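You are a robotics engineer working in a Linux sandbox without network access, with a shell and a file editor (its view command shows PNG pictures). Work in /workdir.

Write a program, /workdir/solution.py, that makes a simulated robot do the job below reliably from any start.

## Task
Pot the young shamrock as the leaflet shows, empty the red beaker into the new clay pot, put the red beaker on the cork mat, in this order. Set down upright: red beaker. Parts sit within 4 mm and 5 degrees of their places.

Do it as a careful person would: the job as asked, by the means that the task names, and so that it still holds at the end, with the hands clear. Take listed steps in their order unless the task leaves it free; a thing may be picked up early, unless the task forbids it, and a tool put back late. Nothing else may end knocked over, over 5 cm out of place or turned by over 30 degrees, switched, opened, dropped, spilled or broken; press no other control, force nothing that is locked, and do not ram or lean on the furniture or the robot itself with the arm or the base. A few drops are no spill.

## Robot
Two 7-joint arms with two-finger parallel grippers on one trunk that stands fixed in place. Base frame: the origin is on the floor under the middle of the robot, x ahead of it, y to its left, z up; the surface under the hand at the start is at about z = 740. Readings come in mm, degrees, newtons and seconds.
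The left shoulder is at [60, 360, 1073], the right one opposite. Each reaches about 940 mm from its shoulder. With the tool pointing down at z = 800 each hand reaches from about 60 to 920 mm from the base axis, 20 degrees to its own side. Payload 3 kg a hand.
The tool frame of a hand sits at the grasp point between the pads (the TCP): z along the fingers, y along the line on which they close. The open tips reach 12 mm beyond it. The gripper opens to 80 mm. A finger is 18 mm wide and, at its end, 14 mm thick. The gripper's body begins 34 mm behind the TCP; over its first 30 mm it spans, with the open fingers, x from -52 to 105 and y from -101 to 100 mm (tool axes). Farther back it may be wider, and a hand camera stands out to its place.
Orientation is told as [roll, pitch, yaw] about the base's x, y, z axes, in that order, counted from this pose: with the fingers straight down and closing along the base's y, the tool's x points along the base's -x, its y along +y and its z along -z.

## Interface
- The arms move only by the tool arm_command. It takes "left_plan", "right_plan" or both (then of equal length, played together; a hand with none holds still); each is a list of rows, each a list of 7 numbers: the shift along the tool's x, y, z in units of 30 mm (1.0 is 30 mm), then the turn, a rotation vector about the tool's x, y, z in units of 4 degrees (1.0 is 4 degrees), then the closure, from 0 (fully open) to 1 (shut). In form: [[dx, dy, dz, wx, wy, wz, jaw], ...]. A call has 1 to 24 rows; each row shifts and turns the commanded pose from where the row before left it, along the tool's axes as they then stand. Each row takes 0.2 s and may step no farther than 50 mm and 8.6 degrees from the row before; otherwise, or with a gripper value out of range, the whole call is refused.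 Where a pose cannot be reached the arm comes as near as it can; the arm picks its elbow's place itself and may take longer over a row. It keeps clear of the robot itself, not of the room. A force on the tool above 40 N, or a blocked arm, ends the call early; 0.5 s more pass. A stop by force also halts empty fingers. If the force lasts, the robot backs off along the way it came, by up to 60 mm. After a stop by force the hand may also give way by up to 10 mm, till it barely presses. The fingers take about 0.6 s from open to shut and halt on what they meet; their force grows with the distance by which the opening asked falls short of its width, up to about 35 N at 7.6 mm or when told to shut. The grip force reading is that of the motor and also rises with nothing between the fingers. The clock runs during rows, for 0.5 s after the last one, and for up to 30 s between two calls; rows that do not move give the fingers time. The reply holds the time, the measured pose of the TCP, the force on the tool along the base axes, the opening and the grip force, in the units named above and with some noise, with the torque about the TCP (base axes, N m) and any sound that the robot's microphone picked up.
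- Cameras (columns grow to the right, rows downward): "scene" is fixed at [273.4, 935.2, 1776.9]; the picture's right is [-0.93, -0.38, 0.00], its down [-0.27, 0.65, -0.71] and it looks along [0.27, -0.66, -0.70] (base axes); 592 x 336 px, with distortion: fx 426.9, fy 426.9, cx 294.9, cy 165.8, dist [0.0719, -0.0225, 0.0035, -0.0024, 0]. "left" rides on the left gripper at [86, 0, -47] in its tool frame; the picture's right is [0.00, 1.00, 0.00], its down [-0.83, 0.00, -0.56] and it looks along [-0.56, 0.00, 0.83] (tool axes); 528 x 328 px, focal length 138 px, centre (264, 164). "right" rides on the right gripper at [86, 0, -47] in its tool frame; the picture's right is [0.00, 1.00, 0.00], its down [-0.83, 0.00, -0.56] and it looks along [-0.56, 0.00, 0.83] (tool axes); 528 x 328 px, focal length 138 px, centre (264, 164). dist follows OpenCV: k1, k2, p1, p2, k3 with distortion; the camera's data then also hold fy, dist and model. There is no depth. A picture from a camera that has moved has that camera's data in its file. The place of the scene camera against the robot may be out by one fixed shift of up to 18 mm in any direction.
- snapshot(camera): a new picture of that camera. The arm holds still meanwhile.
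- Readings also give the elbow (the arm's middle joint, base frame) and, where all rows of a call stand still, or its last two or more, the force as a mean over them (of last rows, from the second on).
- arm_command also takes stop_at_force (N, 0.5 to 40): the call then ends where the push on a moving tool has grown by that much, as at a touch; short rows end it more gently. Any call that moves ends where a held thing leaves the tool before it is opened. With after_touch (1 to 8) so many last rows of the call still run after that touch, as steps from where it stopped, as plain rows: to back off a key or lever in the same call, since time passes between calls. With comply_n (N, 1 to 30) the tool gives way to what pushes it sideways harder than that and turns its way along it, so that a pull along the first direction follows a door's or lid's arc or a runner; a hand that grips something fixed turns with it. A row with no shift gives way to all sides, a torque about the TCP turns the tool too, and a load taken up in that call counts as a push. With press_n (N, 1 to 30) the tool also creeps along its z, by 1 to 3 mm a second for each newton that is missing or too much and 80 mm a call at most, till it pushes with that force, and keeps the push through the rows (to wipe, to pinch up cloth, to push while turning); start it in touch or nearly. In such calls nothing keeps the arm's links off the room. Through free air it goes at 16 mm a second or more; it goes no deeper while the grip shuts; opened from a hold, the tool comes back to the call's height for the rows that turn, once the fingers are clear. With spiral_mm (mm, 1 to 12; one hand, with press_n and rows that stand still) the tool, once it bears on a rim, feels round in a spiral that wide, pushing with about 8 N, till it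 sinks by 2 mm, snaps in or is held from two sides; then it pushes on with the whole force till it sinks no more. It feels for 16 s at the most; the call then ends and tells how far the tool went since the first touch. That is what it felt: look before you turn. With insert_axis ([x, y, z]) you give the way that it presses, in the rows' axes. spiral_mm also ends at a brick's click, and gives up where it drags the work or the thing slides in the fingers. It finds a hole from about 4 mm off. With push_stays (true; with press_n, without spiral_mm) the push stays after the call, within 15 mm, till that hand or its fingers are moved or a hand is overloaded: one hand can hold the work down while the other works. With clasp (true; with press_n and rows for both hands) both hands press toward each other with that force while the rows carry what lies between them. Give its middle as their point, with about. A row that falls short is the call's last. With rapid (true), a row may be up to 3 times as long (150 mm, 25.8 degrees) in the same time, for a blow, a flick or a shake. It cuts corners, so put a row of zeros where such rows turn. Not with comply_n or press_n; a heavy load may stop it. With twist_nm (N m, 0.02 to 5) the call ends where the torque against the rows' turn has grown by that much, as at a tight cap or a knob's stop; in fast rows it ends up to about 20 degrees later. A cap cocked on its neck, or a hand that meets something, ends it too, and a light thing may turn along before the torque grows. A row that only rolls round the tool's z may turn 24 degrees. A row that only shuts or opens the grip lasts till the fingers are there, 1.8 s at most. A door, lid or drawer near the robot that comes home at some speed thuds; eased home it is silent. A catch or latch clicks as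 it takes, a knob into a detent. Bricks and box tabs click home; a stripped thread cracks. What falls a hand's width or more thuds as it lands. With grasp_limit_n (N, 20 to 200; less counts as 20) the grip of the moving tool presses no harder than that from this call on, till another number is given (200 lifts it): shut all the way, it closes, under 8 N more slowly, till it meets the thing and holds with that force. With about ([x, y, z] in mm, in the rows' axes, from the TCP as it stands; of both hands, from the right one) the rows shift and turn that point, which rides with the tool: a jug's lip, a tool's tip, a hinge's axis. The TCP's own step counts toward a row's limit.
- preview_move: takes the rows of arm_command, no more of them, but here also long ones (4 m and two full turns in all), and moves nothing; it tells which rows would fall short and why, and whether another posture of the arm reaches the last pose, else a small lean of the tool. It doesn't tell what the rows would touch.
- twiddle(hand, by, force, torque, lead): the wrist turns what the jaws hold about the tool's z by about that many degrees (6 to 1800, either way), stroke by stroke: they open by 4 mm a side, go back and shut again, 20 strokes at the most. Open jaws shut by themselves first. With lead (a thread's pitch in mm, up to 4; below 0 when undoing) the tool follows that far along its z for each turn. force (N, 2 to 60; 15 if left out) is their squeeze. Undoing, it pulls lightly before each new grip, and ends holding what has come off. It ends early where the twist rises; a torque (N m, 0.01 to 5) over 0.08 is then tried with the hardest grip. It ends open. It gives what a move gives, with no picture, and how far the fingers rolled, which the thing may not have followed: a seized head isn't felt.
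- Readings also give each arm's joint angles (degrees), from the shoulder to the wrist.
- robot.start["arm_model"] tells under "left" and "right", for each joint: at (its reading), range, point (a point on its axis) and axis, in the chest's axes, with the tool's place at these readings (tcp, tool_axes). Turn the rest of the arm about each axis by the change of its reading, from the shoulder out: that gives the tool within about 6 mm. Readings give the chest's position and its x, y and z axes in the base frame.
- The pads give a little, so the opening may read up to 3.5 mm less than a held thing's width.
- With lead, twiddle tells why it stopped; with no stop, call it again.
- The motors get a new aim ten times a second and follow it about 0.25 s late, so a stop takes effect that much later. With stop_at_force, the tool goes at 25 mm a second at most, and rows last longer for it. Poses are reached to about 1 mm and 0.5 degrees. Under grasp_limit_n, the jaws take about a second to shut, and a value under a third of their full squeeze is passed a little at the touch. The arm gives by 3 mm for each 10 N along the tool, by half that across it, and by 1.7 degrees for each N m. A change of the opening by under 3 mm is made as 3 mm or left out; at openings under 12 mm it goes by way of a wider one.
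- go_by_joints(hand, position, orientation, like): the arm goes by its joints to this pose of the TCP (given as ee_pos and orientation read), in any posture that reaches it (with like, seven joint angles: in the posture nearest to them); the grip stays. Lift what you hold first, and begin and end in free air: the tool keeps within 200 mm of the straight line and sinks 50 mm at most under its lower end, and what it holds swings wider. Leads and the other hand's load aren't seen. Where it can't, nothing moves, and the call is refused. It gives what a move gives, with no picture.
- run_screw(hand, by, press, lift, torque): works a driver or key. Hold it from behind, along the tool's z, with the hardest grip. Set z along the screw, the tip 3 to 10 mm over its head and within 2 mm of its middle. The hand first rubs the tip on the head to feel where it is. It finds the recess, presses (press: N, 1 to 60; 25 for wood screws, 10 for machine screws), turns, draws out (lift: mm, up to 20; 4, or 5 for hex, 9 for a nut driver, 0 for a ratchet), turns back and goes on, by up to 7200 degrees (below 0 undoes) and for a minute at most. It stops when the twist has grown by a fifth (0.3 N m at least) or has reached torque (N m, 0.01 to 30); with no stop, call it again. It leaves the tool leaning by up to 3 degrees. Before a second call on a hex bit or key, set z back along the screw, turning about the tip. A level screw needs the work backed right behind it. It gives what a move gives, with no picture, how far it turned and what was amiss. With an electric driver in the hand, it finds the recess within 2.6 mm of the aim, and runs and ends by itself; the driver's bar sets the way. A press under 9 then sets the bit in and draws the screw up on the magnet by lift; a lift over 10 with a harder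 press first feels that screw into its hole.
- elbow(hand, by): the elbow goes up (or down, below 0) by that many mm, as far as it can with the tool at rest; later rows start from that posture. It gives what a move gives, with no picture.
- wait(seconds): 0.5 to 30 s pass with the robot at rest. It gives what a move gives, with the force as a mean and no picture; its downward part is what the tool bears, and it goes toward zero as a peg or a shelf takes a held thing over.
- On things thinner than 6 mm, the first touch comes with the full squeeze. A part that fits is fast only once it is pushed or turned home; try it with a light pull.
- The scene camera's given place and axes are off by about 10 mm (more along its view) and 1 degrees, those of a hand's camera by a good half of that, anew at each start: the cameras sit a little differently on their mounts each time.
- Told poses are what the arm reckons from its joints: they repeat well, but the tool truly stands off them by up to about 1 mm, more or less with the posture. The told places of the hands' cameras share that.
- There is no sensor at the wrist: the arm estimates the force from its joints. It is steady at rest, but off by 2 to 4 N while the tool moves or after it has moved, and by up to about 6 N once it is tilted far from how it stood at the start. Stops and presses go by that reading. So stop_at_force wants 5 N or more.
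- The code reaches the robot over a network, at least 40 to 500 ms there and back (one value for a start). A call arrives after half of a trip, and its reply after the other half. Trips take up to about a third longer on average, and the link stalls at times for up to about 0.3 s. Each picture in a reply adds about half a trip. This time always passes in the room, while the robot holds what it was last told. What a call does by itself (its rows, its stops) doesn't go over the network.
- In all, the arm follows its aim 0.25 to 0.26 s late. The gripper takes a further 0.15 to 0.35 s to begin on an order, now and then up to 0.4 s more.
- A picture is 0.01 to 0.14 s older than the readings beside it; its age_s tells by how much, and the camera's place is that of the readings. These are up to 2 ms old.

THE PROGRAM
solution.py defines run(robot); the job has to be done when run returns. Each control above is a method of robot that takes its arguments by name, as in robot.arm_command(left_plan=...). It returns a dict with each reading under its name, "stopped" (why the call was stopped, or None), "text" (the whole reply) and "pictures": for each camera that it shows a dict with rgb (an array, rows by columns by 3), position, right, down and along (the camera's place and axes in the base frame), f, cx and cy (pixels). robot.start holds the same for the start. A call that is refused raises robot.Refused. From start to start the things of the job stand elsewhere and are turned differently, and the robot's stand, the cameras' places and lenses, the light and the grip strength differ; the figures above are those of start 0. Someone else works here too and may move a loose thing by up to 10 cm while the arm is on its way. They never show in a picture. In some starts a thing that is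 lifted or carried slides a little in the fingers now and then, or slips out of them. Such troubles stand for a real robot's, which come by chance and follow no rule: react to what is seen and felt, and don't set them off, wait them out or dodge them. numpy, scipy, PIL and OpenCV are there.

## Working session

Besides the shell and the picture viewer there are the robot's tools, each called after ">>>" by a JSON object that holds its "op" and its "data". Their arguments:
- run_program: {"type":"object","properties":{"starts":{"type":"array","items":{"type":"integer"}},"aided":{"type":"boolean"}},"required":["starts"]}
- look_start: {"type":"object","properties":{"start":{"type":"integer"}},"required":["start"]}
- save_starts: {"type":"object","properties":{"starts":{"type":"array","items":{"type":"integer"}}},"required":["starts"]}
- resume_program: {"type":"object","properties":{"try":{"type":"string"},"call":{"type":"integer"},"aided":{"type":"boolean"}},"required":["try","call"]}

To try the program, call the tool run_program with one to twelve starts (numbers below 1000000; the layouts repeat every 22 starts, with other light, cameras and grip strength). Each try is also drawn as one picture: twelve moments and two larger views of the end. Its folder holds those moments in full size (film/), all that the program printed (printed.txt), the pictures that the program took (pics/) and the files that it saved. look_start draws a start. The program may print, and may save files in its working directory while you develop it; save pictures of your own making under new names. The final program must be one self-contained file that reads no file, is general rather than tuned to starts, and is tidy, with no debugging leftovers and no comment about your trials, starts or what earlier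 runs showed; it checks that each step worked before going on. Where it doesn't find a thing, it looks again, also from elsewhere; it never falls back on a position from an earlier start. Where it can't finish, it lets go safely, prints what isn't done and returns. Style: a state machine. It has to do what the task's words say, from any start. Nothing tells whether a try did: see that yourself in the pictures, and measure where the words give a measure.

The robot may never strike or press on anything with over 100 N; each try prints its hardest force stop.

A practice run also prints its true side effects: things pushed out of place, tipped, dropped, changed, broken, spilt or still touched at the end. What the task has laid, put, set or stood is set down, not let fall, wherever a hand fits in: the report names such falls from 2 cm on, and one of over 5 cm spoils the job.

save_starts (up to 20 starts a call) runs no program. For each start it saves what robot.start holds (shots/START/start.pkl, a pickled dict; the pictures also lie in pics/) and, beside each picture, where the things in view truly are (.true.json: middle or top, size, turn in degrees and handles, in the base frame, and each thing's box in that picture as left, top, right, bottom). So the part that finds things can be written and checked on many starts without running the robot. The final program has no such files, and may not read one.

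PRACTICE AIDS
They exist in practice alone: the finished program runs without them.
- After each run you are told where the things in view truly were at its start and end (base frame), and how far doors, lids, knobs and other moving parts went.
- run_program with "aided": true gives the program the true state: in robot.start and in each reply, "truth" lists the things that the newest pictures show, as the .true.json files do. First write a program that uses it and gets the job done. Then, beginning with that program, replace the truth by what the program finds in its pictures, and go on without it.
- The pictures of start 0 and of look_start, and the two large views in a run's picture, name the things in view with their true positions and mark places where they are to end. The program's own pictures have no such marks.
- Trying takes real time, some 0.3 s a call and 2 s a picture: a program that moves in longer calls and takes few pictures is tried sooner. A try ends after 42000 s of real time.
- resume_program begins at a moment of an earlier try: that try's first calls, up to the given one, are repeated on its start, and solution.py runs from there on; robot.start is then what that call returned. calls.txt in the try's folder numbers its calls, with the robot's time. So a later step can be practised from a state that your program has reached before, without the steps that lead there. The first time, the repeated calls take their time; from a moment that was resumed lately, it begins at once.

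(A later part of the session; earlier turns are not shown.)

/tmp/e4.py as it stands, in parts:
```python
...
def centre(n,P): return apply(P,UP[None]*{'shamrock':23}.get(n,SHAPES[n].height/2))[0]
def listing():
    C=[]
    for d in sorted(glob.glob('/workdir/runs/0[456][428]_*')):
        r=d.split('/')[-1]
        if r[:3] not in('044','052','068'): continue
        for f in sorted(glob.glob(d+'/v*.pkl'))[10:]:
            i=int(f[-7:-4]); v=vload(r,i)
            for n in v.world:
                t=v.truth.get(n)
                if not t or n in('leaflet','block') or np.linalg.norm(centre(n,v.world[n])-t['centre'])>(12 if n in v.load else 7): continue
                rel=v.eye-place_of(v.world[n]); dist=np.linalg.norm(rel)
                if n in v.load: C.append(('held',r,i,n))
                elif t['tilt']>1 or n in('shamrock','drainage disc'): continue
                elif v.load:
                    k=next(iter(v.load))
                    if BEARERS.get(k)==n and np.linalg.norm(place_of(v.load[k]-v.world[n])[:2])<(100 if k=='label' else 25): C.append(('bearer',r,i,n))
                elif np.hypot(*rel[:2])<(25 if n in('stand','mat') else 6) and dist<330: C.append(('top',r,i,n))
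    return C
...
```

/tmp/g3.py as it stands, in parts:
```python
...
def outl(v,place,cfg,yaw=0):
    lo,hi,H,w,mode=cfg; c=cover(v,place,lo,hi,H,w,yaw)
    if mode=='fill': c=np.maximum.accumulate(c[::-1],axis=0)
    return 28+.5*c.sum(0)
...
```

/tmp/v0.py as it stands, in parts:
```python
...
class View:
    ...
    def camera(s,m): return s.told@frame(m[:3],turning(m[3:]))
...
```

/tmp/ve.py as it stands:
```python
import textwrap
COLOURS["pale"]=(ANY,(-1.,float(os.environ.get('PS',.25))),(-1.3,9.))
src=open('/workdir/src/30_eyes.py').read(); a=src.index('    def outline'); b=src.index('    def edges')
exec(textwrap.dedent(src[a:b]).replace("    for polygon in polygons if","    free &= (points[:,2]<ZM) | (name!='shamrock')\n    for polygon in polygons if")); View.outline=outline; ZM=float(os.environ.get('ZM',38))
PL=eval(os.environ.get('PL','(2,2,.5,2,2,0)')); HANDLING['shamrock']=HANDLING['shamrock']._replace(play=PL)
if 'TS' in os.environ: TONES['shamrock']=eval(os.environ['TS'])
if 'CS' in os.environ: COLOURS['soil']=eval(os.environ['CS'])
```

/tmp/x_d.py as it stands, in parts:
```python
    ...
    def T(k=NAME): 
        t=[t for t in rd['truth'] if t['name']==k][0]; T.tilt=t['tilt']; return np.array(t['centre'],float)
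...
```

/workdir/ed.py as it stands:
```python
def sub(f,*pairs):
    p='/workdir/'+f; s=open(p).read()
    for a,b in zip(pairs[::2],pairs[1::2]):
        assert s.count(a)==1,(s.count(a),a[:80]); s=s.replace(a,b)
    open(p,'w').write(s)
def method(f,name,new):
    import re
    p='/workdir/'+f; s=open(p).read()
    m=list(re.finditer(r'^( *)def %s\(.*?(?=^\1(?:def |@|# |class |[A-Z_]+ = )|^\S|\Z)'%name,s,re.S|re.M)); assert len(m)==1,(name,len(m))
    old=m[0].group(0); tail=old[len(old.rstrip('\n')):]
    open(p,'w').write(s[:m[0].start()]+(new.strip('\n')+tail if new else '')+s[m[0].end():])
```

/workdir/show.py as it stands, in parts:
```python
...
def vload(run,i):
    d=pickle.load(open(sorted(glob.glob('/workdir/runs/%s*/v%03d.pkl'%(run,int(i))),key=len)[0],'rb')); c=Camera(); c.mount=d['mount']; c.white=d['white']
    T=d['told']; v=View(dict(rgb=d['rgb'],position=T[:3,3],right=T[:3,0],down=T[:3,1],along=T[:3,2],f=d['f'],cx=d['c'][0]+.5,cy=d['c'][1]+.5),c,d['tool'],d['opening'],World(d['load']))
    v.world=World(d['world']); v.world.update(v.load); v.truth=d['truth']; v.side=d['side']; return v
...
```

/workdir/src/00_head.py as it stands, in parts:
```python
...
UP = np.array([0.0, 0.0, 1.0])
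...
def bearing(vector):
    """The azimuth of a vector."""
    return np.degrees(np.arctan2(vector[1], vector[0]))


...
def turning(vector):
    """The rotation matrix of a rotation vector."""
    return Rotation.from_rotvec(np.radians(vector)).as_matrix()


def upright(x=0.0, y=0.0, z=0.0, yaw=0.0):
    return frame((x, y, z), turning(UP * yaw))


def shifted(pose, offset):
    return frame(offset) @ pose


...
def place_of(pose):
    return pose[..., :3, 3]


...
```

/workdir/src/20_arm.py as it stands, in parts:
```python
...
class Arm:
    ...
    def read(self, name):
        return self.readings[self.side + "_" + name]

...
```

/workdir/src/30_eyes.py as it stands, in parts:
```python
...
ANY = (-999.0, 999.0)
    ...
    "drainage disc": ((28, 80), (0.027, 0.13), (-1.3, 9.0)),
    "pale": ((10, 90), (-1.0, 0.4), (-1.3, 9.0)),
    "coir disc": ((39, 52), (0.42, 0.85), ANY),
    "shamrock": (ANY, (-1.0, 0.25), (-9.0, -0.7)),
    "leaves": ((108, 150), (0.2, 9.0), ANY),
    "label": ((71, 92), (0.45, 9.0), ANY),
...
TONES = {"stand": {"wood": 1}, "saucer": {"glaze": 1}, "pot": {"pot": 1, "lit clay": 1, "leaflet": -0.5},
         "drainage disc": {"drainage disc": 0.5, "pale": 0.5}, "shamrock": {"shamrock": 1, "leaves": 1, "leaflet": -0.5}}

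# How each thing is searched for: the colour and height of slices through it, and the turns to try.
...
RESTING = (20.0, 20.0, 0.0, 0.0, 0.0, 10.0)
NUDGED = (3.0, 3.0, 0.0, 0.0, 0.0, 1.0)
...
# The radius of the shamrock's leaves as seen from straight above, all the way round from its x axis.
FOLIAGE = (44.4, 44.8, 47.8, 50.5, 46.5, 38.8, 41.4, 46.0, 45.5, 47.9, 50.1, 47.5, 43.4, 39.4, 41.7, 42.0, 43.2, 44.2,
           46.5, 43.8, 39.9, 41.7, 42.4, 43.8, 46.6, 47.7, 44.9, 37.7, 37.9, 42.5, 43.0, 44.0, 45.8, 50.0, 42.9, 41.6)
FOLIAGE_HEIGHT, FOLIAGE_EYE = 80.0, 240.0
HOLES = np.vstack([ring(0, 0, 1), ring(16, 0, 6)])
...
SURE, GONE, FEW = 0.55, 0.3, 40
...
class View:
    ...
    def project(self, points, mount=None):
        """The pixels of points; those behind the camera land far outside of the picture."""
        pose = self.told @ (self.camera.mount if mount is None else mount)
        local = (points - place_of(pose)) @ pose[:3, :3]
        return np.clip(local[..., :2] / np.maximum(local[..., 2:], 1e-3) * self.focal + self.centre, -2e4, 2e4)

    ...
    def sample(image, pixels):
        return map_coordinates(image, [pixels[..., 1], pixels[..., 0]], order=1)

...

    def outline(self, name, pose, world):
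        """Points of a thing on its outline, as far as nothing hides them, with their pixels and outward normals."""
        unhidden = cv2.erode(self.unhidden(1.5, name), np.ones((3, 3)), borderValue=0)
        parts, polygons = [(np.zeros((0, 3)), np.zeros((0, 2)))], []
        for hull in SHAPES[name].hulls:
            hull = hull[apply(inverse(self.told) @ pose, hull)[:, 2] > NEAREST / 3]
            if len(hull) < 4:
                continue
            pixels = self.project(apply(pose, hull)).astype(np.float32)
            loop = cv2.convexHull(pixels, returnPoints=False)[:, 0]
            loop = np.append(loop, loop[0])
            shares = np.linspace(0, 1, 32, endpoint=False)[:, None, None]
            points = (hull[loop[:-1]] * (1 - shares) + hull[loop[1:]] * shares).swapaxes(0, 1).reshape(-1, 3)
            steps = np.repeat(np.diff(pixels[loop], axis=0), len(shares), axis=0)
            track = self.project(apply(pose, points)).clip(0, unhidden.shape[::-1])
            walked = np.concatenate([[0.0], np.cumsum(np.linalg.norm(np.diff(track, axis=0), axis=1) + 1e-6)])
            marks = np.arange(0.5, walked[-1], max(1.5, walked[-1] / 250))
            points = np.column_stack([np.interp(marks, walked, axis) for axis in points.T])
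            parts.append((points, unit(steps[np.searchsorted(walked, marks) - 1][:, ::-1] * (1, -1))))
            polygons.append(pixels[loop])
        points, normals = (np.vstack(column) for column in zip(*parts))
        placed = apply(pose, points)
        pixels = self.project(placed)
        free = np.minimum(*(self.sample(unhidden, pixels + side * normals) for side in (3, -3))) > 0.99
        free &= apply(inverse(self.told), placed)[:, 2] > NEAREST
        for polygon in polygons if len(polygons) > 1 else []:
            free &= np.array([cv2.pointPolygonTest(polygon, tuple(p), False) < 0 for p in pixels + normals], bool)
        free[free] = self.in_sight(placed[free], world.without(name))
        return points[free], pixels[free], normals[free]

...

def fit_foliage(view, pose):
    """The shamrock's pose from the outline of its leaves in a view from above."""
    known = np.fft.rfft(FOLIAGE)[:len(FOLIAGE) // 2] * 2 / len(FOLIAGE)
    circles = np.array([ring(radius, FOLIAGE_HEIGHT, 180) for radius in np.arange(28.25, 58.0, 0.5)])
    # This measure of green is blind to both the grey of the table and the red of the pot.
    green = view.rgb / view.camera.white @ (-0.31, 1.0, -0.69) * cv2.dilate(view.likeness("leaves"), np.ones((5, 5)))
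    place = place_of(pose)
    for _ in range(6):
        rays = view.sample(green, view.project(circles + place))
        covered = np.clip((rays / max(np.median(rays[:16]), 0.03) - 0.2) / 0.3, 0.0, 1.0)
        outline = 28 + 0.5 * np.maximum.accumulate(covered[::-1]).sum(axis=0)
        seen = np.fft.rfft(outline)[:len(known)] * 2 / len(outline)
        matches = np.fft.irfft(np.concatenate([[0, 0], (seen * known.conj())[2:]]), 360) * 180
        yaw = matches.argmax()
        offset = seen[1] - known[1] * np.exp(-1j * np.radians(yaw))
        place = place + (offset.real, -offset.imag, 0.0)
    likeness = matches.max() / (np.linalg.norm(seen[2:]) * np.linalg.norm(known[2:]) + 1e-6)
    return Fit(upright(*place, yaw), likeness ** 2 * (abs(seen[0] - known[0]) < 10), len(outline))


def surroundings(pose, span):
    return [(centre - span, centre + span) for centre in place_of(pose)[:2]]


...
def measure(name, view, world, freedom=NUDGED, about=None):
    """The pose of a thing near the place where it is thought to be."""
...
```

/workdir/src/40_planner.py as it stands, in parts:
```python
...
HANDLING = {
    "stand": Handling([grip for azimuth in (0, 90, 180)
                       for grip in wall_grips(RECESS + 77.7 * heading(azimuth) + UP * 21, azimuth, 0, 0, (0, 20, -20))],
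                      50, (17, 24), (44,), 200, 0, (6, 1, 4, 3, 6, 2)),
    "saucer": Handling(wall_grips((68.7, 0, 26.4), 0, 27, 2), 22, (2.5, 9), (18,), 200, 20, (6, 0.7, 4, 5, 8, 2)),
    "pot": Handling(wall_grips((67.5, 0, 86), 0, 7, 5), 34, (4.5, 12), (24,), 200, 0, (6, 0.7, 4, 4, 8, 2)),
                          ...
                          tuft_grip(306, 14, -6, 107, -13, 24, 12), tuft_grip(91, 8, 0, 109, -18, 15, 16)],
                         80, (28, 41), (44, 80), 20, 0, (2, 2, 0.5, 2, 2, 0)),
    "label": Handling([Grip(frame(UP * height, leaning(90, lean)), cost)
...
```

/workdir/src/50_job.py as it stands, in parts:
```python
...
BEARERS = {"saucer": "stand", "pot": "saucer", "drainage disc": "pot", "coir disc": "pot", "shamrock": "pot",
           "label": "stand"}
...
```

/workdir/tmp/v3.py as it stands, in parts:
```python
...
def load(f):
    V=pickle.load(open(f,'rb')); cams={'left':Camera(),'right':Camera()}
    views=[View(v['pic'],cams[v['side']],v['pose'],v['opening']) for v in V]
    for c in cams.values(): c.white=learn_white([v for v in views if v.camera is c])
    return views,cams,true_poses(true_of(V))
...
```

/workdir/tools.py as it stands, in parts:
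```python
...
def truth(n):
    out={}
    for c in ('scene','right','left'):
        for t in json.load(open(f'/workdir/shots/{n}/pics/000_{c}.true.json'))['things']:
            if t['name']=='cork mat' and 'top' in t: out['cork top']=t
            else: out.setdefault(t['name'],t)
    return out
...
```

View /workdir/tmp/a.png

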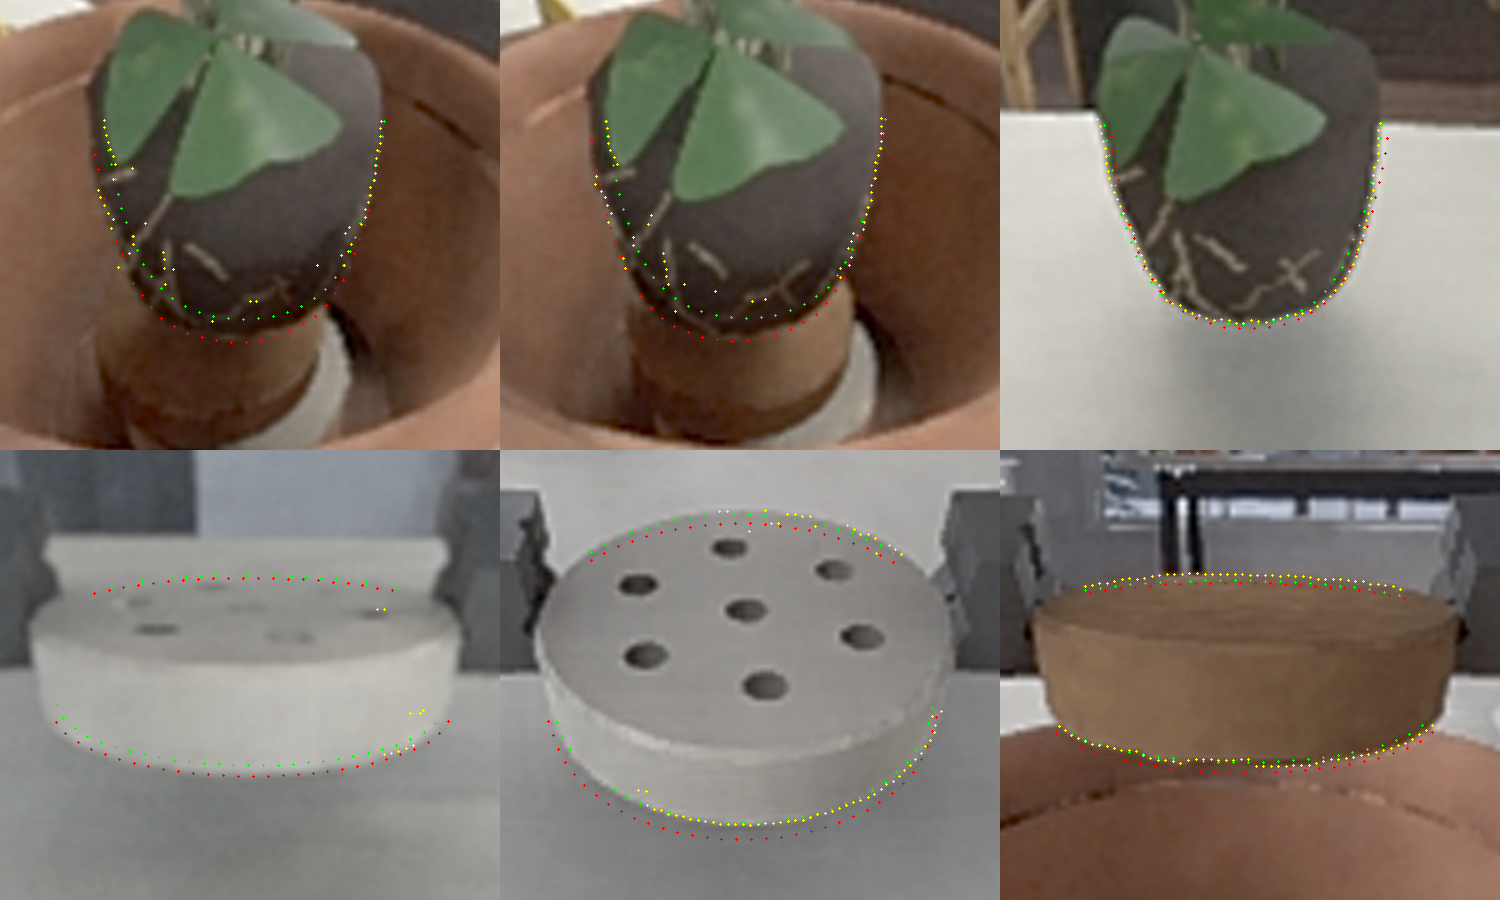

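```bash
cd /workdir && for r in 052_start8 068_start20 068_start18 068_start16; do echo "## $r"; grep -i "sham" -A0 runs/$r/log.txt | grep -v "survey\|END\|confirm\|choose" | cut -c7-120 | grep "examine\|REL\|judge" | head -24; done
```

```text
## 052_start8
#26 examine v11 shamrock True 0.96 e(-1.2,1.6,0.0 y-1) 
#186 REL sham g6 o35.6 t5 1.8 0.8 2.0 > 0.1 2.2 0.0
#188 examine v63 shamrock True 0.95 e(-2.1,-0.5,0.0 y-1) 
#188 judge shamrock TRUEMISS (-210.3,-69.4) z740 tilt0 todo 4  
#212 REL sham g0 o31.9 t5 0.5 -3.2 2.0 > 1.2 -2.4 0.0
#214 examine v71 shamrock True 0.95 e(-2.7,-1.5,0.0 y0) 
#214 judge shamrock TRUEMISS (-5.3,-6.2) z784 tilt0 todo 4  
#235 REL sham g0 o37.5 t0 4.2 0.7 0.0 > 5.0 0.0 0.0
#237 examine v79 shamrock True 0.96 e(-2.3,-1.9,0.0 y0) 
#237 judge shamrock TRUEMISS (-6.5,-2.2) z784 tilt0 todo 4  
#258 REL sham g0 o37.5 t0 4.6 1.1 0.0 > 4.6 1.1 0.0
#260 examine v87 shamrock True 0.95 e(-1.9,-1.3,0.0 y0) 
#260 judge shamrock TRUEMISS (-5.5,-1.2) z784 tilt0 todo 4  
#281 REL sham g0 o37.5 t0 4.3 -0.9 0.0 > 4.3 -0.9 0.0
#283 examine v95 shamrock True 0.95 e(-2.2,-1.6,0.0 y0) 
#283 judge shamrock TRUEMISS (-6.5,-3.2) z784 tilt0 todo 4  
#302 REL sham g0 o37.5 t0 4.7 2.2 0.0 > 4.0 1.5 0.0
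#304 examine v102 shamrock True 0.96 e(-2.0,-1.2,0.0 y0) 
#304 judge shamrock TRUEMISS (-4.5,-1.1) z784 tilt0 todo 3  
## 068_start20
#26 examine v11 shamrock True 0.96 e(-1.1,-1.7,0.0 y0) 
#169 REL sham g0 o34.7 t2 0.4 -0.0 1.0 > 0.2 -1.0 0.0
#171 examine v54 shamrock True 0.83 e(-1.6,-0.1,0.0 y1) 
#171 judge shamrock TRUEMISS (0.8,3.2) z784 tilt0 todo 4  
#193 REL sham g0 o34.4 t3 0.1 -3.1 1.0 > 0.1 -3.1 0.0
#195 examine v61 shamrock True 0.90 e(-2.0,0.7,0.0 y1) 
#195 judge shamrock TRUEMISS (-0.7,4.5) z784 tilt0 todo 4  
#214 REL sham g0 o29.1 t7 -0.1 -0.9 2.0 > 1.1 -0.2 0.0
#216 examine v68 shamrock True 0.89 e(-2.1,0.1,0.0 y0) 
#216 judge shamrock TRUEMISS (1.5,2.5) z784 tilt0 todo 4  
#235 REL sham g0 o33.2 t4 -0.4 0.4 1.0 > 0.6 0.1 0.0
#237 examine v75 shamrock True 0.89 e(-1.6,0.3,0.0 y0) 
#237 judge shamrock TRUEMISS (1.5,2.5) z784 tilt0 todo 4  
#256 REL sham g0 o34.4 t4 0.7 -0.1 1.0 > 0.7 -0.1 0.0
#258 examine v82 shamrock True 0.95 e(-2.1,0.2,0.0 y1) 
#258 judge shamrock TRUEMISS (1.5,2.5) z784 tilt0 todo 4  
#277 REL sham g0 o32.9 t5 -0.8 -3.7 2.0 > -0.4 -1.8 0.0
#279 examine v89 shamrock True 0.95 e(-1.2,-0.0,0.0 y0) 
#279 judge shamrock TRUEMISS (-0.6,3.1) z784 tilt0 todo 3  
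## 068_start18
#26 examine v11 shamrock True 0.97 e(0.1,-1.0,0.0 y-0) 
#174 examine v52 shamrock True 0.95 e(-0.1,-1.0,0.0 y1) 
#174 judge shamrock TRUEMISS (180.0,-191.4) z740 tilt0 todo 4  
#184 examine v56 shamrock True 0.96 e(-0.1,-1.2,0.0 y1) 
#184 judge shamrock TRUEMISS (180.0,-191.4) z740 tilt0 todo 4  
#204 REL sham g0 o34.7 t3 1.7 -2.7 1.0 > 0.9 -0.6 -0.0
#206 examine v63 shamrock True 0.96 e(0.0,1.6,0.0 y-0) 
#206 judge shamrock TRUEMISS (-0.7,3.8) z784 tilt0 todo 3  
## 068_start16
#26 examine v11 shamrock True 0.98 e(1.0,0.6,0.0 y-1) 
#201 REL sham g1 o34.8 t4 -1.6 -4.0 1.0 > -1.6 -4.0 0.0
#203 examine v61 shamrock True 0.97 e(1.2,-0.7,0.0 y0) 
#203 judge shamrock TRUEMISS (4.3,0.5) z784 tilt0 todo 4  
#224 REL sham g0 o37.8 t0 0.4 0.9 0.0 > -0.1 0.0 0.0
#226 examine v68 shamrock True 0.98 e(-1.1,1.0,0.0 y0) 
#226 judge shamrock TRUEMISS (1.2,1.2) z784 tilt0 todo 3  
```

```bash
cd /workdir && cat > /tmp/f5.py <<'E'
exec(open('/tmp/e4.py').read().split("if __name__=='__main__':\n    if not")[0])
if len(sys.argv)>1: exec(open(sys.argv[1]).read())
import re
C=[]
for f in sorted(glob.glob('/workdir/runs/0[456][428]_*/log.txt')):
    r=f.split('/')[-2]
    if r[:3] in('044','052','068'): C+=[(r,int(m)) for m in re.findall(r'examine v(\d+) shamrock True',open(f).read())]
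def get(c):
    v=vload(*c); t=v.truth['shamrock']; P=v.world['shamrock']; res=fit_foliage(v,P); e=(centre('shamrock',res.pose)-t['centre'])[:2]
    ref=[]
    for n in ('stand','pot','mat','beaker','saucer'):
        if np.linalg.norm(place_of(v.world[n]-P)[:2])<(20 if P[2,3]>760 else 230) and n in v.truth:
            q=measure(n,v,v.world)
            if q.support>.75 and q.count>60: ref.append((centre(n,q.pose)-v.truth[n]['centre'])[:2])
    return c,e,(np.mean(ref,0) if ref else None),t['yaw'],bearing(v.told[:3,0]),P[2,3],t['tilt'],res.support,(v.eye-place_of(P))[:2],(v.told[:3,2])[:2]
import multiprocessing as mp
R=[x for x in mp.Pool(2).map(get,C) if x[2] is not None and x[6]<2]
seen={}
for x in R: seen.setdefault((x[0][0],x[5]>760),[]).append(x)
for inpot in (False,True):
    G=[g for k,g in seen.items() if k[1]==inpot]
    E=np.array([np.mean([x[1]-x[2] for x in g],0) for g in G]); Y=np.array([g[0][3] for g in G]); K=np.array([g[0][4] for g in G])
    rot=lambda A:np.array([turning(UP*-a)[:2,:2]@e for a,e in zip(A,E)])
    print('inpot',inpot,len(G),'rms',np.sqrt((E**2).mean(0)).round(2),'mean base',E.mean(0).round(2),'plant',rot(Y).mean(0).round(2),'cam',rot(K).mean(0).round(2),'max',np.hypot(*E.T).max().round(1))
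    if inpot: print(' '.join('%s(%.1f,%.1f)'%(g[0][0][0][9:],*e) for g,e in zip(G,E)))
E
python3 /tmp/f5.py
```

```text
inpot False 20 rms [0.94 0.91] mean base [-0.47 -0.14] plant [-0.92 -0.4 ] cam [ 0.33 -0.36] max 2.3
inpot True 17 rms [1.22 0.84] mean base [-1.03 -0.07] plant [-0.61 -0.2 ] cam [ 0.6  -0.93] max 2.4
0(-1.0,-0.9) 1(-1.1,-0.6) 6(-0.4,1.2) 7(-0.9,-1.2) 10(-1.0,0.3) 11(0.1,0.2) 12(-2.4,-0.4) 13(-1.1,1.0) 8(-1.6,-0.8) 14(-1.5,0.1) 15(-0.7,-1.2) 16(0.4,-0.4) 17(-1.5,-0.7) 18(-1.6,1.0) 19(-1.2,-0.5) 20(-0.7,0.3) 21(-1.4,1.5)
```

```bash
cd /workdir && cat >> /tmp/f5.py <<'E'
G=list(seen.values()); E=np.array([np.mean([x[1]-x[2] for x in g],0) for g in G]); z=E[:,0]+1j*E[:,1]
Y=np.exp(1j*np.radians([g[0][3] for g in G])); K=np.exp(1j*np.radians([g[0][4] for g in G])); I=np.array([g[0][5]>760 for g in G]); O=np.array([complex(*g[0][8]) for g in G]); A=np.array([complex(*g[0][9]) for g in G])
for names,M in (('1',[Y*0+1]),('Y',[Y]),('K',[K]),('1 Y',[Y*0+1,Y]),('Y K',[Y,K]),('1 Y K',[Y*0+1,Y,K]),('Y K*I',[Y,K*I]),('Y I',[Y,I+0j]),('Y A',[Y,A]),('Y O',[Y,O])):
    M=np.array(M).T; c=np.linalg.lstsq(M,z,rcond=None)[0]; r=z-M@c; print(names,c.round(2),'rms %.2f in pot %.2f max %.1f'%(np.sqrt(np.mean(abs(r)**2)),np.sqrt(np.mean(abs(r[I])**2)),abs(r).max()))
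E
python3 /tmp/f5.py | tail -10
```

```text
1 [-0.73-0.11j] rms 1.18 in pot 1.10 max 2.4
Y [-0.78-0.3j] rms 1.11 in pot 1.34 max 1.9
K [0.45-0.62j] rms 1.16 in pot 1.03 max 2.6
1 Y [-0.76+0.02j -0.76-0.42j] rms 0.81 in pot 0.82 max 1.5
Y K [-0.72-0.36j  0.36-0.64j] rms 0.84 in pot 0.87 max 2.0
1 Y K [-0.53-0.32j -0.71-0.42j -0.12-0.48j] rms 0.76 in pot 0.79 max 1.5
Y K*I [-0.75-0.35j  0.51-0.96j] rms 0.83 in pot 0.79 max 1.5
Y I [-0.81-0.39j -1.14+0.04j] rms 0.80 in pot 0.73 max 1.4
Y A [-0.74-0.32j  1.93+1.01j] rms 0.88 in pot 0.95 max 2.0
Y O [-0.75-0.3j  -0.02+0.04j] rms 1.09 in pot 1.32 max 2.0
```

```bash
cd /workdir && cat > /tmp/vf.py <<'E'
src=open('/workdir/src/30_eyes.py').read(); a=src.index('def fit_foliage'); b=src.index('def surroundings'); src=src[a:b]
mode=os.environ.get('M','')
if 'lo' in mode: src=src.replace('- 0.2) / 0.3','- 0.1) / 0.2')
if 'loc' in mode: src=src.replace("    place = place_of(pose)","    green = green / np.maximum(cv2.dilate(green, np.ones((5, 5))), 0.4*np.median(view.sample(green, view.project(circles[:16] + place_of(pose)))))\n    place = place_of(pose)").replace("(rays / max(np.median(rays[:16]), 0.03) - 0.1) / 0.2","(rays-.3)/.4")
if 'rel' in mode: src=src.replace("    place = place_of(pose)","    green = green / (view.rgb / view.camera.white)[...,1].clip(.1,9)**.7\n    place = place_of(pose)")
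exec(src)
E
for m in lo loc rel; do echo $m; M=$m python3 /tmp/f5.py /tmp/vf.py | grep "^Y \[\|^1 Y \[\|^Y K \["; done
```

```text
lo
Y [-0.72-0.27j] rms 1.13 in pot 1.39 max 2.0
1 Y [-0.73+0.11j -0.71-0.39j] rms 0.85 in pot 0.87 max 1.6
Y K [-0.67-0.34j  0.28-0.71j] rms 0.83 in pot 0.88 max 1.8
loc
Y [-0.66-0.53j] rms 0.83 in pot 0.96 max 1.5
1 Y [-0.31-0.j   -0.65-0.57j] rms 0.77 in pot 0.79 max 1.4
Y K [-0.64-0.56j  0.13-0.32j] rms 0.75 in pot 0.77 max 1.5
rel
Y [-0.75-0.31j] rms 1.31 in pot 1.73 max 2.4
1 Y [-0.82+0.03j -0.73-0.43j] rms 1.02 in pot 1.06 max 1.8
Y K [-0.69-0.38j  0.33-0.75j] rms 1.02 in pot 1.11 max 2.0
```

```bash
cd /workdir && python3 - <<'E'
from ed import *
sub('src/30_eyes.py','''    place = place_of(pose)
    for _ in range(6):
        rays = view.sample(green, view.project(circles + place))
        covered = np.clip((rays / max(np.median(rays[:16]), 0.03) - 0.2) / 0.3, 0.0, 1.0)
''','''    place = place_of(pose)
    usual = max(np.median(view.sample(green, view.project(circles[:16] + place))), 0.03)
    cover = green / np.maximum(cv2.dilate(green, np.ones((5, 5))), 0.4 * usual)
    for _ in range(6):
        covered = np.clip((view.sample(cover, view.project(circles + place)) - 0.3) / 0.4, 0.0, 1.0)
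''')
E
cat > /tmp/f6.py <<'E'
exec(open('/tmp/f5.py').read().split('def get')[0])
src=open('/workdir/src/30_eyes.py').read(); a=src.index('def fit_foliage'); b=src.index('def surroundings')
exec(src[a:b].replace('def fit_foliage','def outl').replace('range(6)','range(1)').replace('        seen =','        return outline\n        seen ='))
exec('def get'+open('/tmp/f5.py').read().split('def get')[1].split('import multi')[0])
def g2(c):
    x=get(c)
    if x[2] is None or x[6]>1: return None
    v=vload(*c); t=v.truth['shamrock']; o=outl(v,upright(*(t['centre'][:2]+x[2]),x[5]))
    return (c[0],x[5]>760),np.interp(np.arange(0,360,2)+t['yaw'],np.arange(0,360,2),o,period=360)
import multiprocessing as mp
D={}
for x in mp.Pool(2).map(g2,C):
    if x: D.setdefault(x[0],[]).append(x[1])
O=np.array([np.mean(v,0) for v in D.values()]); F=np.fft.rfft(O.mean(0))[:18]; T=np.fft.irfft(F,36)*36/180
print(len(O),O.std(0).mean(),tuple(T.round(1).tolist())); print((T-FOLIAGE).round(1))
E
python3 /tmp/f6.py
```

```text
37 0.9827817150506623 (43.1, 43.4, 46.0, 49.2, 44.6, 36.5, 39.9, 44.7, 44.6, 46.8, 49.2, 47.0, 42.3, 37.9, 41.2, 41.6, 42.9, 44.0, 46.4, 43.3, 39.9, 41.7, 42.3, 43.6, 46.8, 47.5, 44.5, 37.7, 38.1, 42.9, 42.4, 43.5, 45.0, 48.4, 40.5, 40.4)
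[-1.3 -1.4 -1.8 -1.3 -1.9 -2.3 -1.5 -1.3 -0.9 -1.1 -0.9 -0.5 -1.1 -1.5
 -0.5 -0.4 -0.3 -0.2 -0.1 -0.5 -0.  -0.  -0.1 -0.2  0.2 -0.2 -0.4 -0.
  0.2  0.4 -0.6 -0.5 -0.8 -1.6 -2.4 -1.2]
```

```bash
cd /workdir && python3 - <<'E'
from ed import *
import re
s=open('src/30_eyes.py').read()
a=s.index('FOLIAGE = ('); b=s.index('FOLIAGE_HEIGHT, F')
s=s[:a]+'''FOLIAGE = (43.1, 43.4, 46.0, 49.2, 44.6, 36.5, 39.9, 44.7, 44.6, 46.8, 49.2, 47.0, 42.3, 37.9, 41.2, 41.6, 42.9, 44.0,
           46.4, 43.3, 39.9, 41.7, 42.3, 43.6, 46.8, 47.5, 44.5, 37.7, 38.1, 42.9, 42.4, 43.5, 45.0, 48.4, 40.5, 40.4)
'''+s[b:]
open('src/30_eyes.py','w').write(s)
E
python3 /tmp/f5.py | grep "inpot\|^1 Y \["
cat > /tmp/q.py <<'E'
exec(open('/tmp/e4.py').read().split("if __name__=='__main__':\n    if not")[0])
np.set_printoptions(suppress=True,linewidth=200,precision=2)
v=vload('052_start8',85); n='shamrock'; P=v.load[n]; P=shifted(P,(v.truth[n]['centre']-centre(n,P))*(1,1,0))
X,u,N=v.outline(n,P,v.load); m=X[:,2]<38; X,u,N=X[m],u[m],N[m]
for i in range(0,len(u),12):
    o=np.arange(-6,4.); c=np.stack([v.sample(v.rgb[...,k],u[i]+o[:,None]*N[i]) for k in range(3)],-1); l=np.log(c/v.camera.white+.02)
    print(X[i].round(),' '.join('%.2f/%.1f'%x for x in zip(np.hypot(l[:,0]-l[:,1],l[:,1]-l[:,2]),l.mean(1))))
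E
python3 /tmp/q.py
```

```text
inpot False 20 rms [0.42 0.55] mean base [-0.01 -0.03] plant [-0.09 -0.08] cam [-0.02 -0.09] max 1.4
inpot True 17 rms [0.83 0.51] mean base [-0.67  0.03] plant [0.1  0.11] cam [ 0.3  -0.59] max 1.5
1 Y [-0.32+0.j    0.01-0.04j] rms 0.77 in pot 0.79 max 1.4
[ 3. 27. 37.] 0.10/-1.2 0.09/-1.2 0.10/-1.2 0.10/-1.2 0.12/-1.2 0.20/-1.1 0.48/-1.5 0.77/-1.8 0.80/-1.8 0.84/-1.8
[ 5. 26. 18.] 0.11/-1.6 0.10/-1.6 0.12/-1.6 0.15/-1.6 0.20/-1.5 0.26/-1.3 0.49/-1.6 0.96/-2.2 1.03/-2.2 0.94/-2.0
[11. 20.  0.] 0.54/-2.8 0.56/-2.8 0.74/-3.0 0.63/-2.4 0.78/-2.3 0.88/-2.0 0.44/-1.0 0.45/-0.8 0.52/-0.9 0.54/-0.9
[22.  5.  0.] 0.73/-2.5 0.77/-2.7 0.69/-2.7 0.80/-2.9 1.11/-3.0 0.80/-2.4 0.68/-2.0 0.71/-2.0 0.82/-2.0 0.84/-2.0
[ 19. -13.   0.] 0.51/-2.6 0.35/-2.0 0.34/-1.9 0.50/-2.4 0.63/-2.9 0.78/-3.0 0.91/-2.8 0.74/-2.3 0.87/-2.3 0.96/-2.4
[ 12. -22.  13.] 0.24/-1.6 0.29/-1.8 0.31/-1.9 0.49/-2.3 0.42/-2.1 0.43/-1.8 0.53/-1.6 0.46/-1.2 0.55/-1.2 0.61/-1.3
[ 10. -25.  33.] 0.51/-1.0 0.47/-1.0 0.45/-1.2 0.51/-1.9 0.32/-2.2 0.55/-2.3 0.58/-1.8 0.41/-1.1 0.44/-0.9 0.47/-0.9
```

```bash
cd /workdir && for o in "CS=(ANY,ANY,(-9,-2.2))" "CS=(ANY,ANY,(-9,-1.8))" "CS=(ANY,ANY,(-9,-1.4))" ; do for l in 1 .5; do echo "$o $l"; env ZM=38 PL="(4,4,1,3,3,0)" TS="{'shamrock':1,'soil':1,'leaves':$l,'leaflet':-.5}" $o python3 /tmp/e4.py /tmp/ve.py held:sham | cut -c1-150; done; done
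```

```text
CS=(ANY,ANY,(-9,-2.2)) 1
held   sham  n 66 sure 65 sup 0.82 rms fit 1.15 prior 2.96 used 1.15 >2.5: 1  052_10:58=2.6/0.91 052_10:59=2.5/0.86 068_20:88=2.0/0.58
CS=(ANY,ANY,(-9,-2.2)) .5
held   sham  n 66 sure 64 sup 0.82 rms fit 1.11 prior 2.96 used 1.11 >2.5: 1  052_10:58=2.6/0.88 052_10:59=2.5/0.86 068_20:74=2.0/0.68
CS=(ANY,ANY,(-9,-1.8)) 1
held   sham  n 66 sure 64 sup 0.80 rms fit 1.12 prior 2.96 used 1.12 >2.5: 1  052_10:58=2.6/0.89 052_10:59=2.4/0.89 068_20:88=1.9/0.64
CS=(ANY,ANY,(-9,-1.8)) .5
held   sham  n 66 sure 63 sup 0.81 rms fit 1.11 prior 2.96 used 1.25 >2.5: 2  052_8:70=4.8/0.54 052_10:58=2.6/0.88 052_10:59=2.4/0.89
CS=(ANY,ANY,(-9,-1.4)) 1
held   sham  n 66 sure 55 sup 0.73 rms fit 1.13 prior 2.96 used 1.59 >2.5: 8  052_8:70=4.8/0.47 052_8:78=4.6/0.53 068_20:87=3.8/0.53
CS=(ANY,ANY,(-9,-1.4)) .5
held   sham  n 66 sure 54 sup 0.73 rms fit 1.13 prior 2.96 used 1.67 >2.5: 8  052_8:70=4.8/0.47 052_8:78=4.6/0.53 068_20:88=4.5/0.54
```

```bash
cd /workdir && python3 - <<'E'
from ed import *
sub('src/30_eyes.py','''    "leaves": (''','''    "black": (ANY, ANY, (-9.0, -2.2)),
    "leaves": (''','''"pale": ((10, 90), (-1.0, 0.4), (-1.3, 9.0))''','''"pale": (ANY, (-1.0, 0.25), (-1.3, 9.0))''',
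'''"drainage disc": {"drainage disc": 0.5, "pale": 0.5}, "shamrock": {"shamrock": 1, "leaves": 1, "leaflet": -0.5}}''','''"drainage disc": {"drainage disc": 0.5, "pale": 0.5},
         "shamrock": {"shamrock": 1, "black": 1, "leaves": 1, "leaflet": -0.5}}''',
'''FOLIAGE_HEIGHT, FOLIAGE_EYE = 80.0, 240.0''','''LOWEST_LEAF, FOLIAGE_HEIGHT, FOLIAGE_EYE = 38.0, 80.0, 240.0''',
'''        for polygon in polygons if''','''        free &= (points[:, 2] < LOWEST_LEAF) | (name != "shamrock")
        for polygon in polygons if''')
sub('src/40_planner.py','(44, 80), 20, 0, (2, 2, 0.5, 2, 2, 0))','(44, 80), 20, 0, (4, 4, 1, 3, 3, 0))')
s=open('/tmp/e4.py').read()
s=s.replace("""                elif t['tilt']>1 or n in('shamrock','drainage disc'): continue""","""                elif t['tilt']>1 or n=='drainage disc': continue
                elif not v.load and v.opening<79 and n in HANDLING and abs(v.opening-HANDLING[n].gap)<2 and v.world[n][2,3]<750 and np.linalg.norm(place_of(v.tool-v.world[n]))<(150 if n in('pot','stand','saucer') else 100) or not v.load and n in('shamrock','beaker') and dist<190 and v.world[n][2,3]<750 and np.linalg.norm(place_of(v.tool-v.world[n])[:2])<50: C.append(('appr',r,i,n))
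                elif n=='shamrock': continue""")
s=s.replace("elif np.hypot(*rel[:2])<(25","elif (n not in('saucer','coir disc') or np.linalg.norm(place_of(v.world[n]-v.world['shamrock' if n[0]=='c' else 'pot'])[:2])>30) and np.hypot(*rel[:2])<(25")
s=s.replace("if __name__=='__main__':\n    if not","""    D={x[0]:x for x in R}; Q=collections.defaultdict(list)
    for c,x in D.items():
        y=D.get(('bearer',c[1],c[2],BEARERS.get(c[3]))) if c[0]=='held' else None
        if y: Q[c[3]].append((np.linalg.norm(x[1 if x[3]>SURE else 2]-y[1 if y[3]>SURE else 2]),c[1].replace('start',''),c[2]))
    for k,q in sorted(Q.items()): print('AIM',k[:4],len(q),'rms %.2f'%np.sqrt(np.mean([a[0]**2 for a in q])),' '.join('%.1f@%s:%d'%a for a in sorted(q)[::-1][:4]))
if __name__=='__main__':\n    if not""")
open('/tmp/e4.py','w').write(s)
E
rm tmp/e4.pkl; python3 /tmp/e4.py - | cut -c1-150; cat > /tmp/vg.py <<'E'
Z=float(os.environ.get('Z',3)); NUDGED=(3.,3.,Z,0,0,1.); RESTING=(20,20,Z,0,0,10)
measure.__defaults__=(NUDGED,None)
for k in ('coir disc','drainage disc'): HANDLING[k]=HANDLING[k]._replace(play=eval(os.environ.get('PD','(3,1,3,.1,.3,0)')))
E
echo; python3 /tmp/e4.py /tmp/vg.py | cut -c1-150
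```

```text
appr   beak  n122 sure 99 sup 0.71 rms fit 1.18 prior 1.18 used 1.15 >2.5: 0  068_20:95=2.4/0.84 068_20:112=2.4/0.99 052_10:85=2.4/0.67
appr   labe  n 51 sure 50 sup 0.96 rms fit 1.19 prior 1.07 used 1.24 >2.5: 2  068_15:62=2.8/0.95 068_15:63=2.8/0.47 068_18:66=2.4/0.98
appr   pot   n 64 sure 61 sup 0.81 rms fit 0.98 prior 0.94 used 0.98 >2.5: 0  068_18:19=2.1/0.73 068_18:20=1.9/0.63 068_16:20=1.8/0.70
appr   sauc  n 70 sure 70 sup 0.91 rms fit 1.38 prior 1.22 used 1.38 >2.5: 2  068_18:14=3.1/0.65 044_1:14=2.6/0.63 068_20:20=2.4/0.77
appr   sham  n 36 sure 36 sup 0.91 rms fit 0.85 prior 0.84 used 0.85 >2.5: 0  052_8:67=1.7/0.85 052_10:49=1.5/0.94 052_8:66=1.5/0.82
appr   stan  n  9 sure  9 sup 0.87 rms fit 1.15 prior 1.77 used 1.15 >2.5: 0  052_12:12=2.3/0.73 044_6:14=1.4/0.93 044_6:12=1.4/1.00
bearer pot   n 88 sure 88 sup 0.93 rms fit 1.07 prior 1.97 used 1.07 >2.5: 0  052_10:58=2.1/1.00 068_18:62=2.0/0.95 052_8:76=1.9/0.77
bearer sauc  n 29 sure 29 sup 0.99 rms fit 0.96 prior 1.21 used 0.96 >2.5: 0  044_5:28=2.0/1.00 068_16:22=1.5/1.00 068_17:22=1.4/0.87
bearer stan  n 41 sure 41 sup 0.95 rms fit 1.04 prior 1.14 used 1.04 >2.5: 1  068_15:19=2.9/0.94 052_8:16=2.1/0.93 068_15:65=1.9/0.83
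held   beak  n181 sure127 sup 0.65 rms fit 1.21 prior 1.25 used 1.24 >2.5: 9  052_10:90=3.0/0.98 052_10:94=3.0/0.99 068_17:69=2.9/0.52
held   coir  n 64 sure 63 sup 0.93 rms fit 1.17 prior 1.30 used 1.27 >2.5: 3  068_18:46=4.0/0.54 068_18:47=3.2/0.59 052_13:39=2.9/1.00
held   drai  n 54 sure 43 sup 0.78 rms fit 1.53 prior 2.11 used 1.79 >2.5: 7  068_18:39=4.1/0.51 044_2:37=3.7/0.19 044_0:29=3.1/0.05
held   labe  n 34 sure 34 sup 0.91 rms fit 1.25 prior 1.36 used 1.25 >2.5: 0  068_14:57=2.4/0.83 068_14:56=2.3/0.85 068_18:67=2.0/0.90
held   pot   n 50 sure 43 sup 0.83 rms fit 1.10 prior 2.97 used 2.68 >2.5: 7  068_18:28=7.0/0.42 068_18:27=7.0/0.33 068_18:23=6.9/0.41
held   sauc  n 45 sure 45 sup 0.91 rms fit 1.09 prior 1.60 used 1.09 >2.5: 1  068_15:19=2.6/0.93 068_21:15=2.0/0.97 052_12:23=1.9/0.97
held   sham  n 66 sure 65 sup 0.82 rms fit 1.15 prior 2.96 used 1.15 >2.5: 1  052_10:58=2.6/0.91 052_10:59=2.5/0.86 068_20:88=2.0/0.58
held   stan  n  6 sure  6 sup 0.94 rms fit 0.93 prior 2.53 used 0.93 >2.5: 0  044_6:16=1.5/0.95 044_6:15=1.0/0.96 052_12:15=0.9/0.94
top    beak  n 16 sure 16 sup 0.87 rms fit 0.79 prior 1.11 used 0.79 >2.5: 0  068_20:119=1.6/0.67 052_11:163=1.1/0.95 052_11:148=1.1/0.89
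top    coir  n 13 sure 13 sup 0.96 rms fit 1.00 prior 1.97 used 1.00 >2.5: 0  068_15:52=2.3/0.98 052_10:45=1.8/0.74 068_18:48=1.0/0.99
top    mat   n  3 sure  3 sup 0.93 rms fit 0.57 prior 0.51 used 0.57 >2.5: 0  068_17:72=0.9/0.98 044_1:79=0.4/0.94 068_20:119=0.2/0.86
top    pot   n 73 sure 73 sup 0.89 rms fit 1.21 prior 1.53 used 1.21 >2.5: 1  044_0:32=3.0/0.85 044_0:25=2.3/0.91 052_11:26=2.2/0.89
top    sauc  n 14 sure 14 sup 0.96 rms fit 1.38 prior 1.86 used 1.38 >2.5: 0  044_2:17=2.3/0.59 068_15:20=2.2/0.92 052_10:17=1.9/1.00
top    stan  n124 sure124 sup 0.97 rms fit 1.08 prior 1.57 used 1.08 >2.5: 0  052_8:30=2.5/0.84 068_15:20=2.2/0.97 052_8:17=2.1/1.00
AIM coir 19 rms 1.30 3.0@068_18:47 2.1@044_0:37 2.0@052_12:47 1.6@052_10:44
AIM drai 22 rms 1.43 3.2@044_0:30 2.8@044_0:31 1.7@068_14:28 1.7@044_1:34
AIM labe 17 rms 1.20 2.3@068_14:57 1.6@044_0:55 1.5@068_20:105 1.4@068_15:65
AIM pot 29 rms 2.74 6.2@068_18:23 6.1@068_18:28 5.9@068_18:27 5.6@068_18:25
AIM sauc 24 rms 0.92 1.5@052_12:23 1.4@068_15:19 1.3@044_6:24 1.3@044_5:16
AIM sham 47 rms 1.06 2.4@068_20:53 2.4@068_20:88 2.1@068_20:74 1.9@068_20:52

appr   beak  n122 sure112 sup 0.84 rms fit 1.16 prior 1.18 used 1.16 >2.5: 0  068_20:95=2.4/0.85 068_20:112=2.4/1.00 052_10:85=2.3/0.92
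appr   labe  n 51 sure 51 sup 0.99 rms fit 0.97 prior 1.07 used 0.97 >2.5: 0  068_18:66=2.1/0.98 068_18:65=2.0/1.00 068_18:64=1.6/1.00
appr   pot   n 64 sure 64 sup 0.92 rms fit 0.94 prior 0.94 used 0.94 >2.5: 0  068_16:20=1.9/0.88 044_5:25=1.8/0.96 044_2:19=1.6/0.93
appr   sauc  n 70 sure 70 sup 0.94 rms fit 0.96 prior 1.22 used 0.96 >2.5: 0  068_18:14=1.9/0.95 068_21:14=1.8/0.86 068_18:12=1.6/1.00
appr   sham  n 36 sure 36 sup 0.91 rms fit 0.83 prior 0.84 used 0.83 >2.5: 0  052_8:67=1.7/0.85 052_8:66=1.5/0.83 052_10:49=1.4/0.95
appr   stan  n  9 sure  9 sup 0.98 rms fit 0.90 prior 1.77 used 0.90 >2.5: 0  044_6:12=1.4/1.00 044_6:14=1.4/0.93 044_6:13=1.3/1.00
bearer pot   n 88 sure 88 sup 0.96 rms fit 1.01 prior 1.97 used 1.01 >2.5: 0  052_12:53=1.9/0.99 052_12:54=1.8/1.00 068_18:62=1.8/0.93
bearer sauc  n 29 sure 29 sup 0.99 rms fit 0.94 prior 1.21 used 0.94 >2.5: 0  044_5:28=2.0/1.00 068_16:22=1.5/1.00 068_17:22=1.4/0.87
bearer stan  n 41 sure 41 sup 1.00 rms fit 1.01 prior 1.14 used 1.01 >2.5: 1  068_15:19=2.7/1.00 068_21:16=1.6/0.98 052_8:16=1.5/0.99
held   beak  n181 sure127 sup 0.65 rms fit 1.21 prior 1.25 used 1.24 >2.5: 9  052_10:90=3.0/0.98 052_10:94=3.0/0.99 068_17:69=2.9/0.52
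held   coir  n 64 sure 64 sup 0.96 rms fit 1.08 prior 1.30 used 1.08 >2.5: 1  068_18:46=2.6/0.98 052_13:39=2.3/1.00 068_15:51=2.2/0.95
held   drai  n 54 sure 45 sup 0.82 rms fit 1.24 prior 2.11 used 1.49 >2.5: 3  044_2:37=3.7/0.18 044_0:29=3.1/0.04 044_0:30=2.8/0.55
held   labe  n 34 sure 34 sup 0.91 rms fit 1.25 prior 1.36 used 1.25 >2.5: 0  068_14:57=2.4/0.83 068_14:56=2.3/0.85 068_18:67=2.0/0.90
held   pot   n 50 sure 43 sup 0.83 rms fit 1.10 prior 2.97 used 2.68 >2.5: 7  068_18:28=7.0/0.42 068_18:27=7.0/0.33 068_18:23=6.9/0.41
held   sauc  n 45 sure 45 sup 0.91 rms fit 1.09 prior 1.60 used 1.09 >2.5: 1  068_15:19=2.6/0.93 068_21:15=2.0/0.97 052_12:23=1.9/0.97
held   sham  n 66 sure 65 sup 0.82 rms fit 1.15 prior 2.96 used 1.15 >2.5: 1  052_10:58=2.6/0.91 052_10:59=2.5/0.86 068_20:88=2.0/0.58
held   stan  n  6 sure  6 sup 0.94 rms fit 0.93 prior 2.53 used 0.93 >2.5: 0  044_6:16=1.5/0.95 044_6:15=1.0/0.96 052_12:15=0.9/0.94
top    beak  n 16 sure 16 sup 0.91 rms fit 0.77 prior 1.11 used 0.77 >2.5: 0  068_20:119=1.9/0.64 052_11:148=1.0/0.96 052_11:163=0.9/0.92
top    coir  n 13 sure 13 sup 0.97 rms fit 0.99 prior 1.97 used 0.99 >2.5: 0  068_15:52=2.3/0.98 052_10:45=1.7/0.76 068_18:48=1.0/0.99
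top    mat   n  3 sure  3 sup 0.94 rms fit 0.56 prior 0.51 used 0.56 >2.5: 0  068_17:72=0.9/0.98 044_1:79=0.4/0.94 068_20:119=0.2/0.90
top    pot   n 73 sure 73 sup 0.93 rms fit 1.15 prior 1.53 used 1.15 >2.5: 1  044_5:29=2.5/0.91 052_11:26=2.2/0.91 044_0:32=2.0/1.00
top    sauc  n 14 sure 14 sup 1.00 rms fit 1.26 prior 1.86 used 1.26 >2.5: 0  044_2:17=2.0/1.00 052_10:17=1.8/1.00 044_5:17=1.8/1.00
top    stan  n124 sure124 sup 0.98 rms fit 1.03 prior 1.57 used 1.03 >2.5: 0  052_8:30=2.0/1.00 044_2:17=2.0/1.00 068_15:60=2.0/0.99
AIM coir 19 rms 1.04 2.3@068_18:47 1.8@044_0:37 1.7@052_12:47 1.3@068_19:34
AIM drai 22 rms 1.22 3.3@044_0:30 2.8@044_0:31 1.7@044_1:34 1.5@068_14:28
AIM labe 17 rms 1.28 2.5@068_14:57 1.7@068_20:105 1.6@044_0:55 1.5@044_7:52
AIM pot 29 rms 2.77 6.2@068_18:23 6.2@068_18:28 6.0@068_18:27 5.6@068_18:25
AIM sauc 24 rms 0.89 1.5@052_12:23 1.4@052_12:22 1.3@044_5:16 1.3@068_15:19
AIM sham 47 rms 1.06 2.5@068_20:53 2.4@068_20:88 2.0@068_20:74 2.0@068_20:52
```

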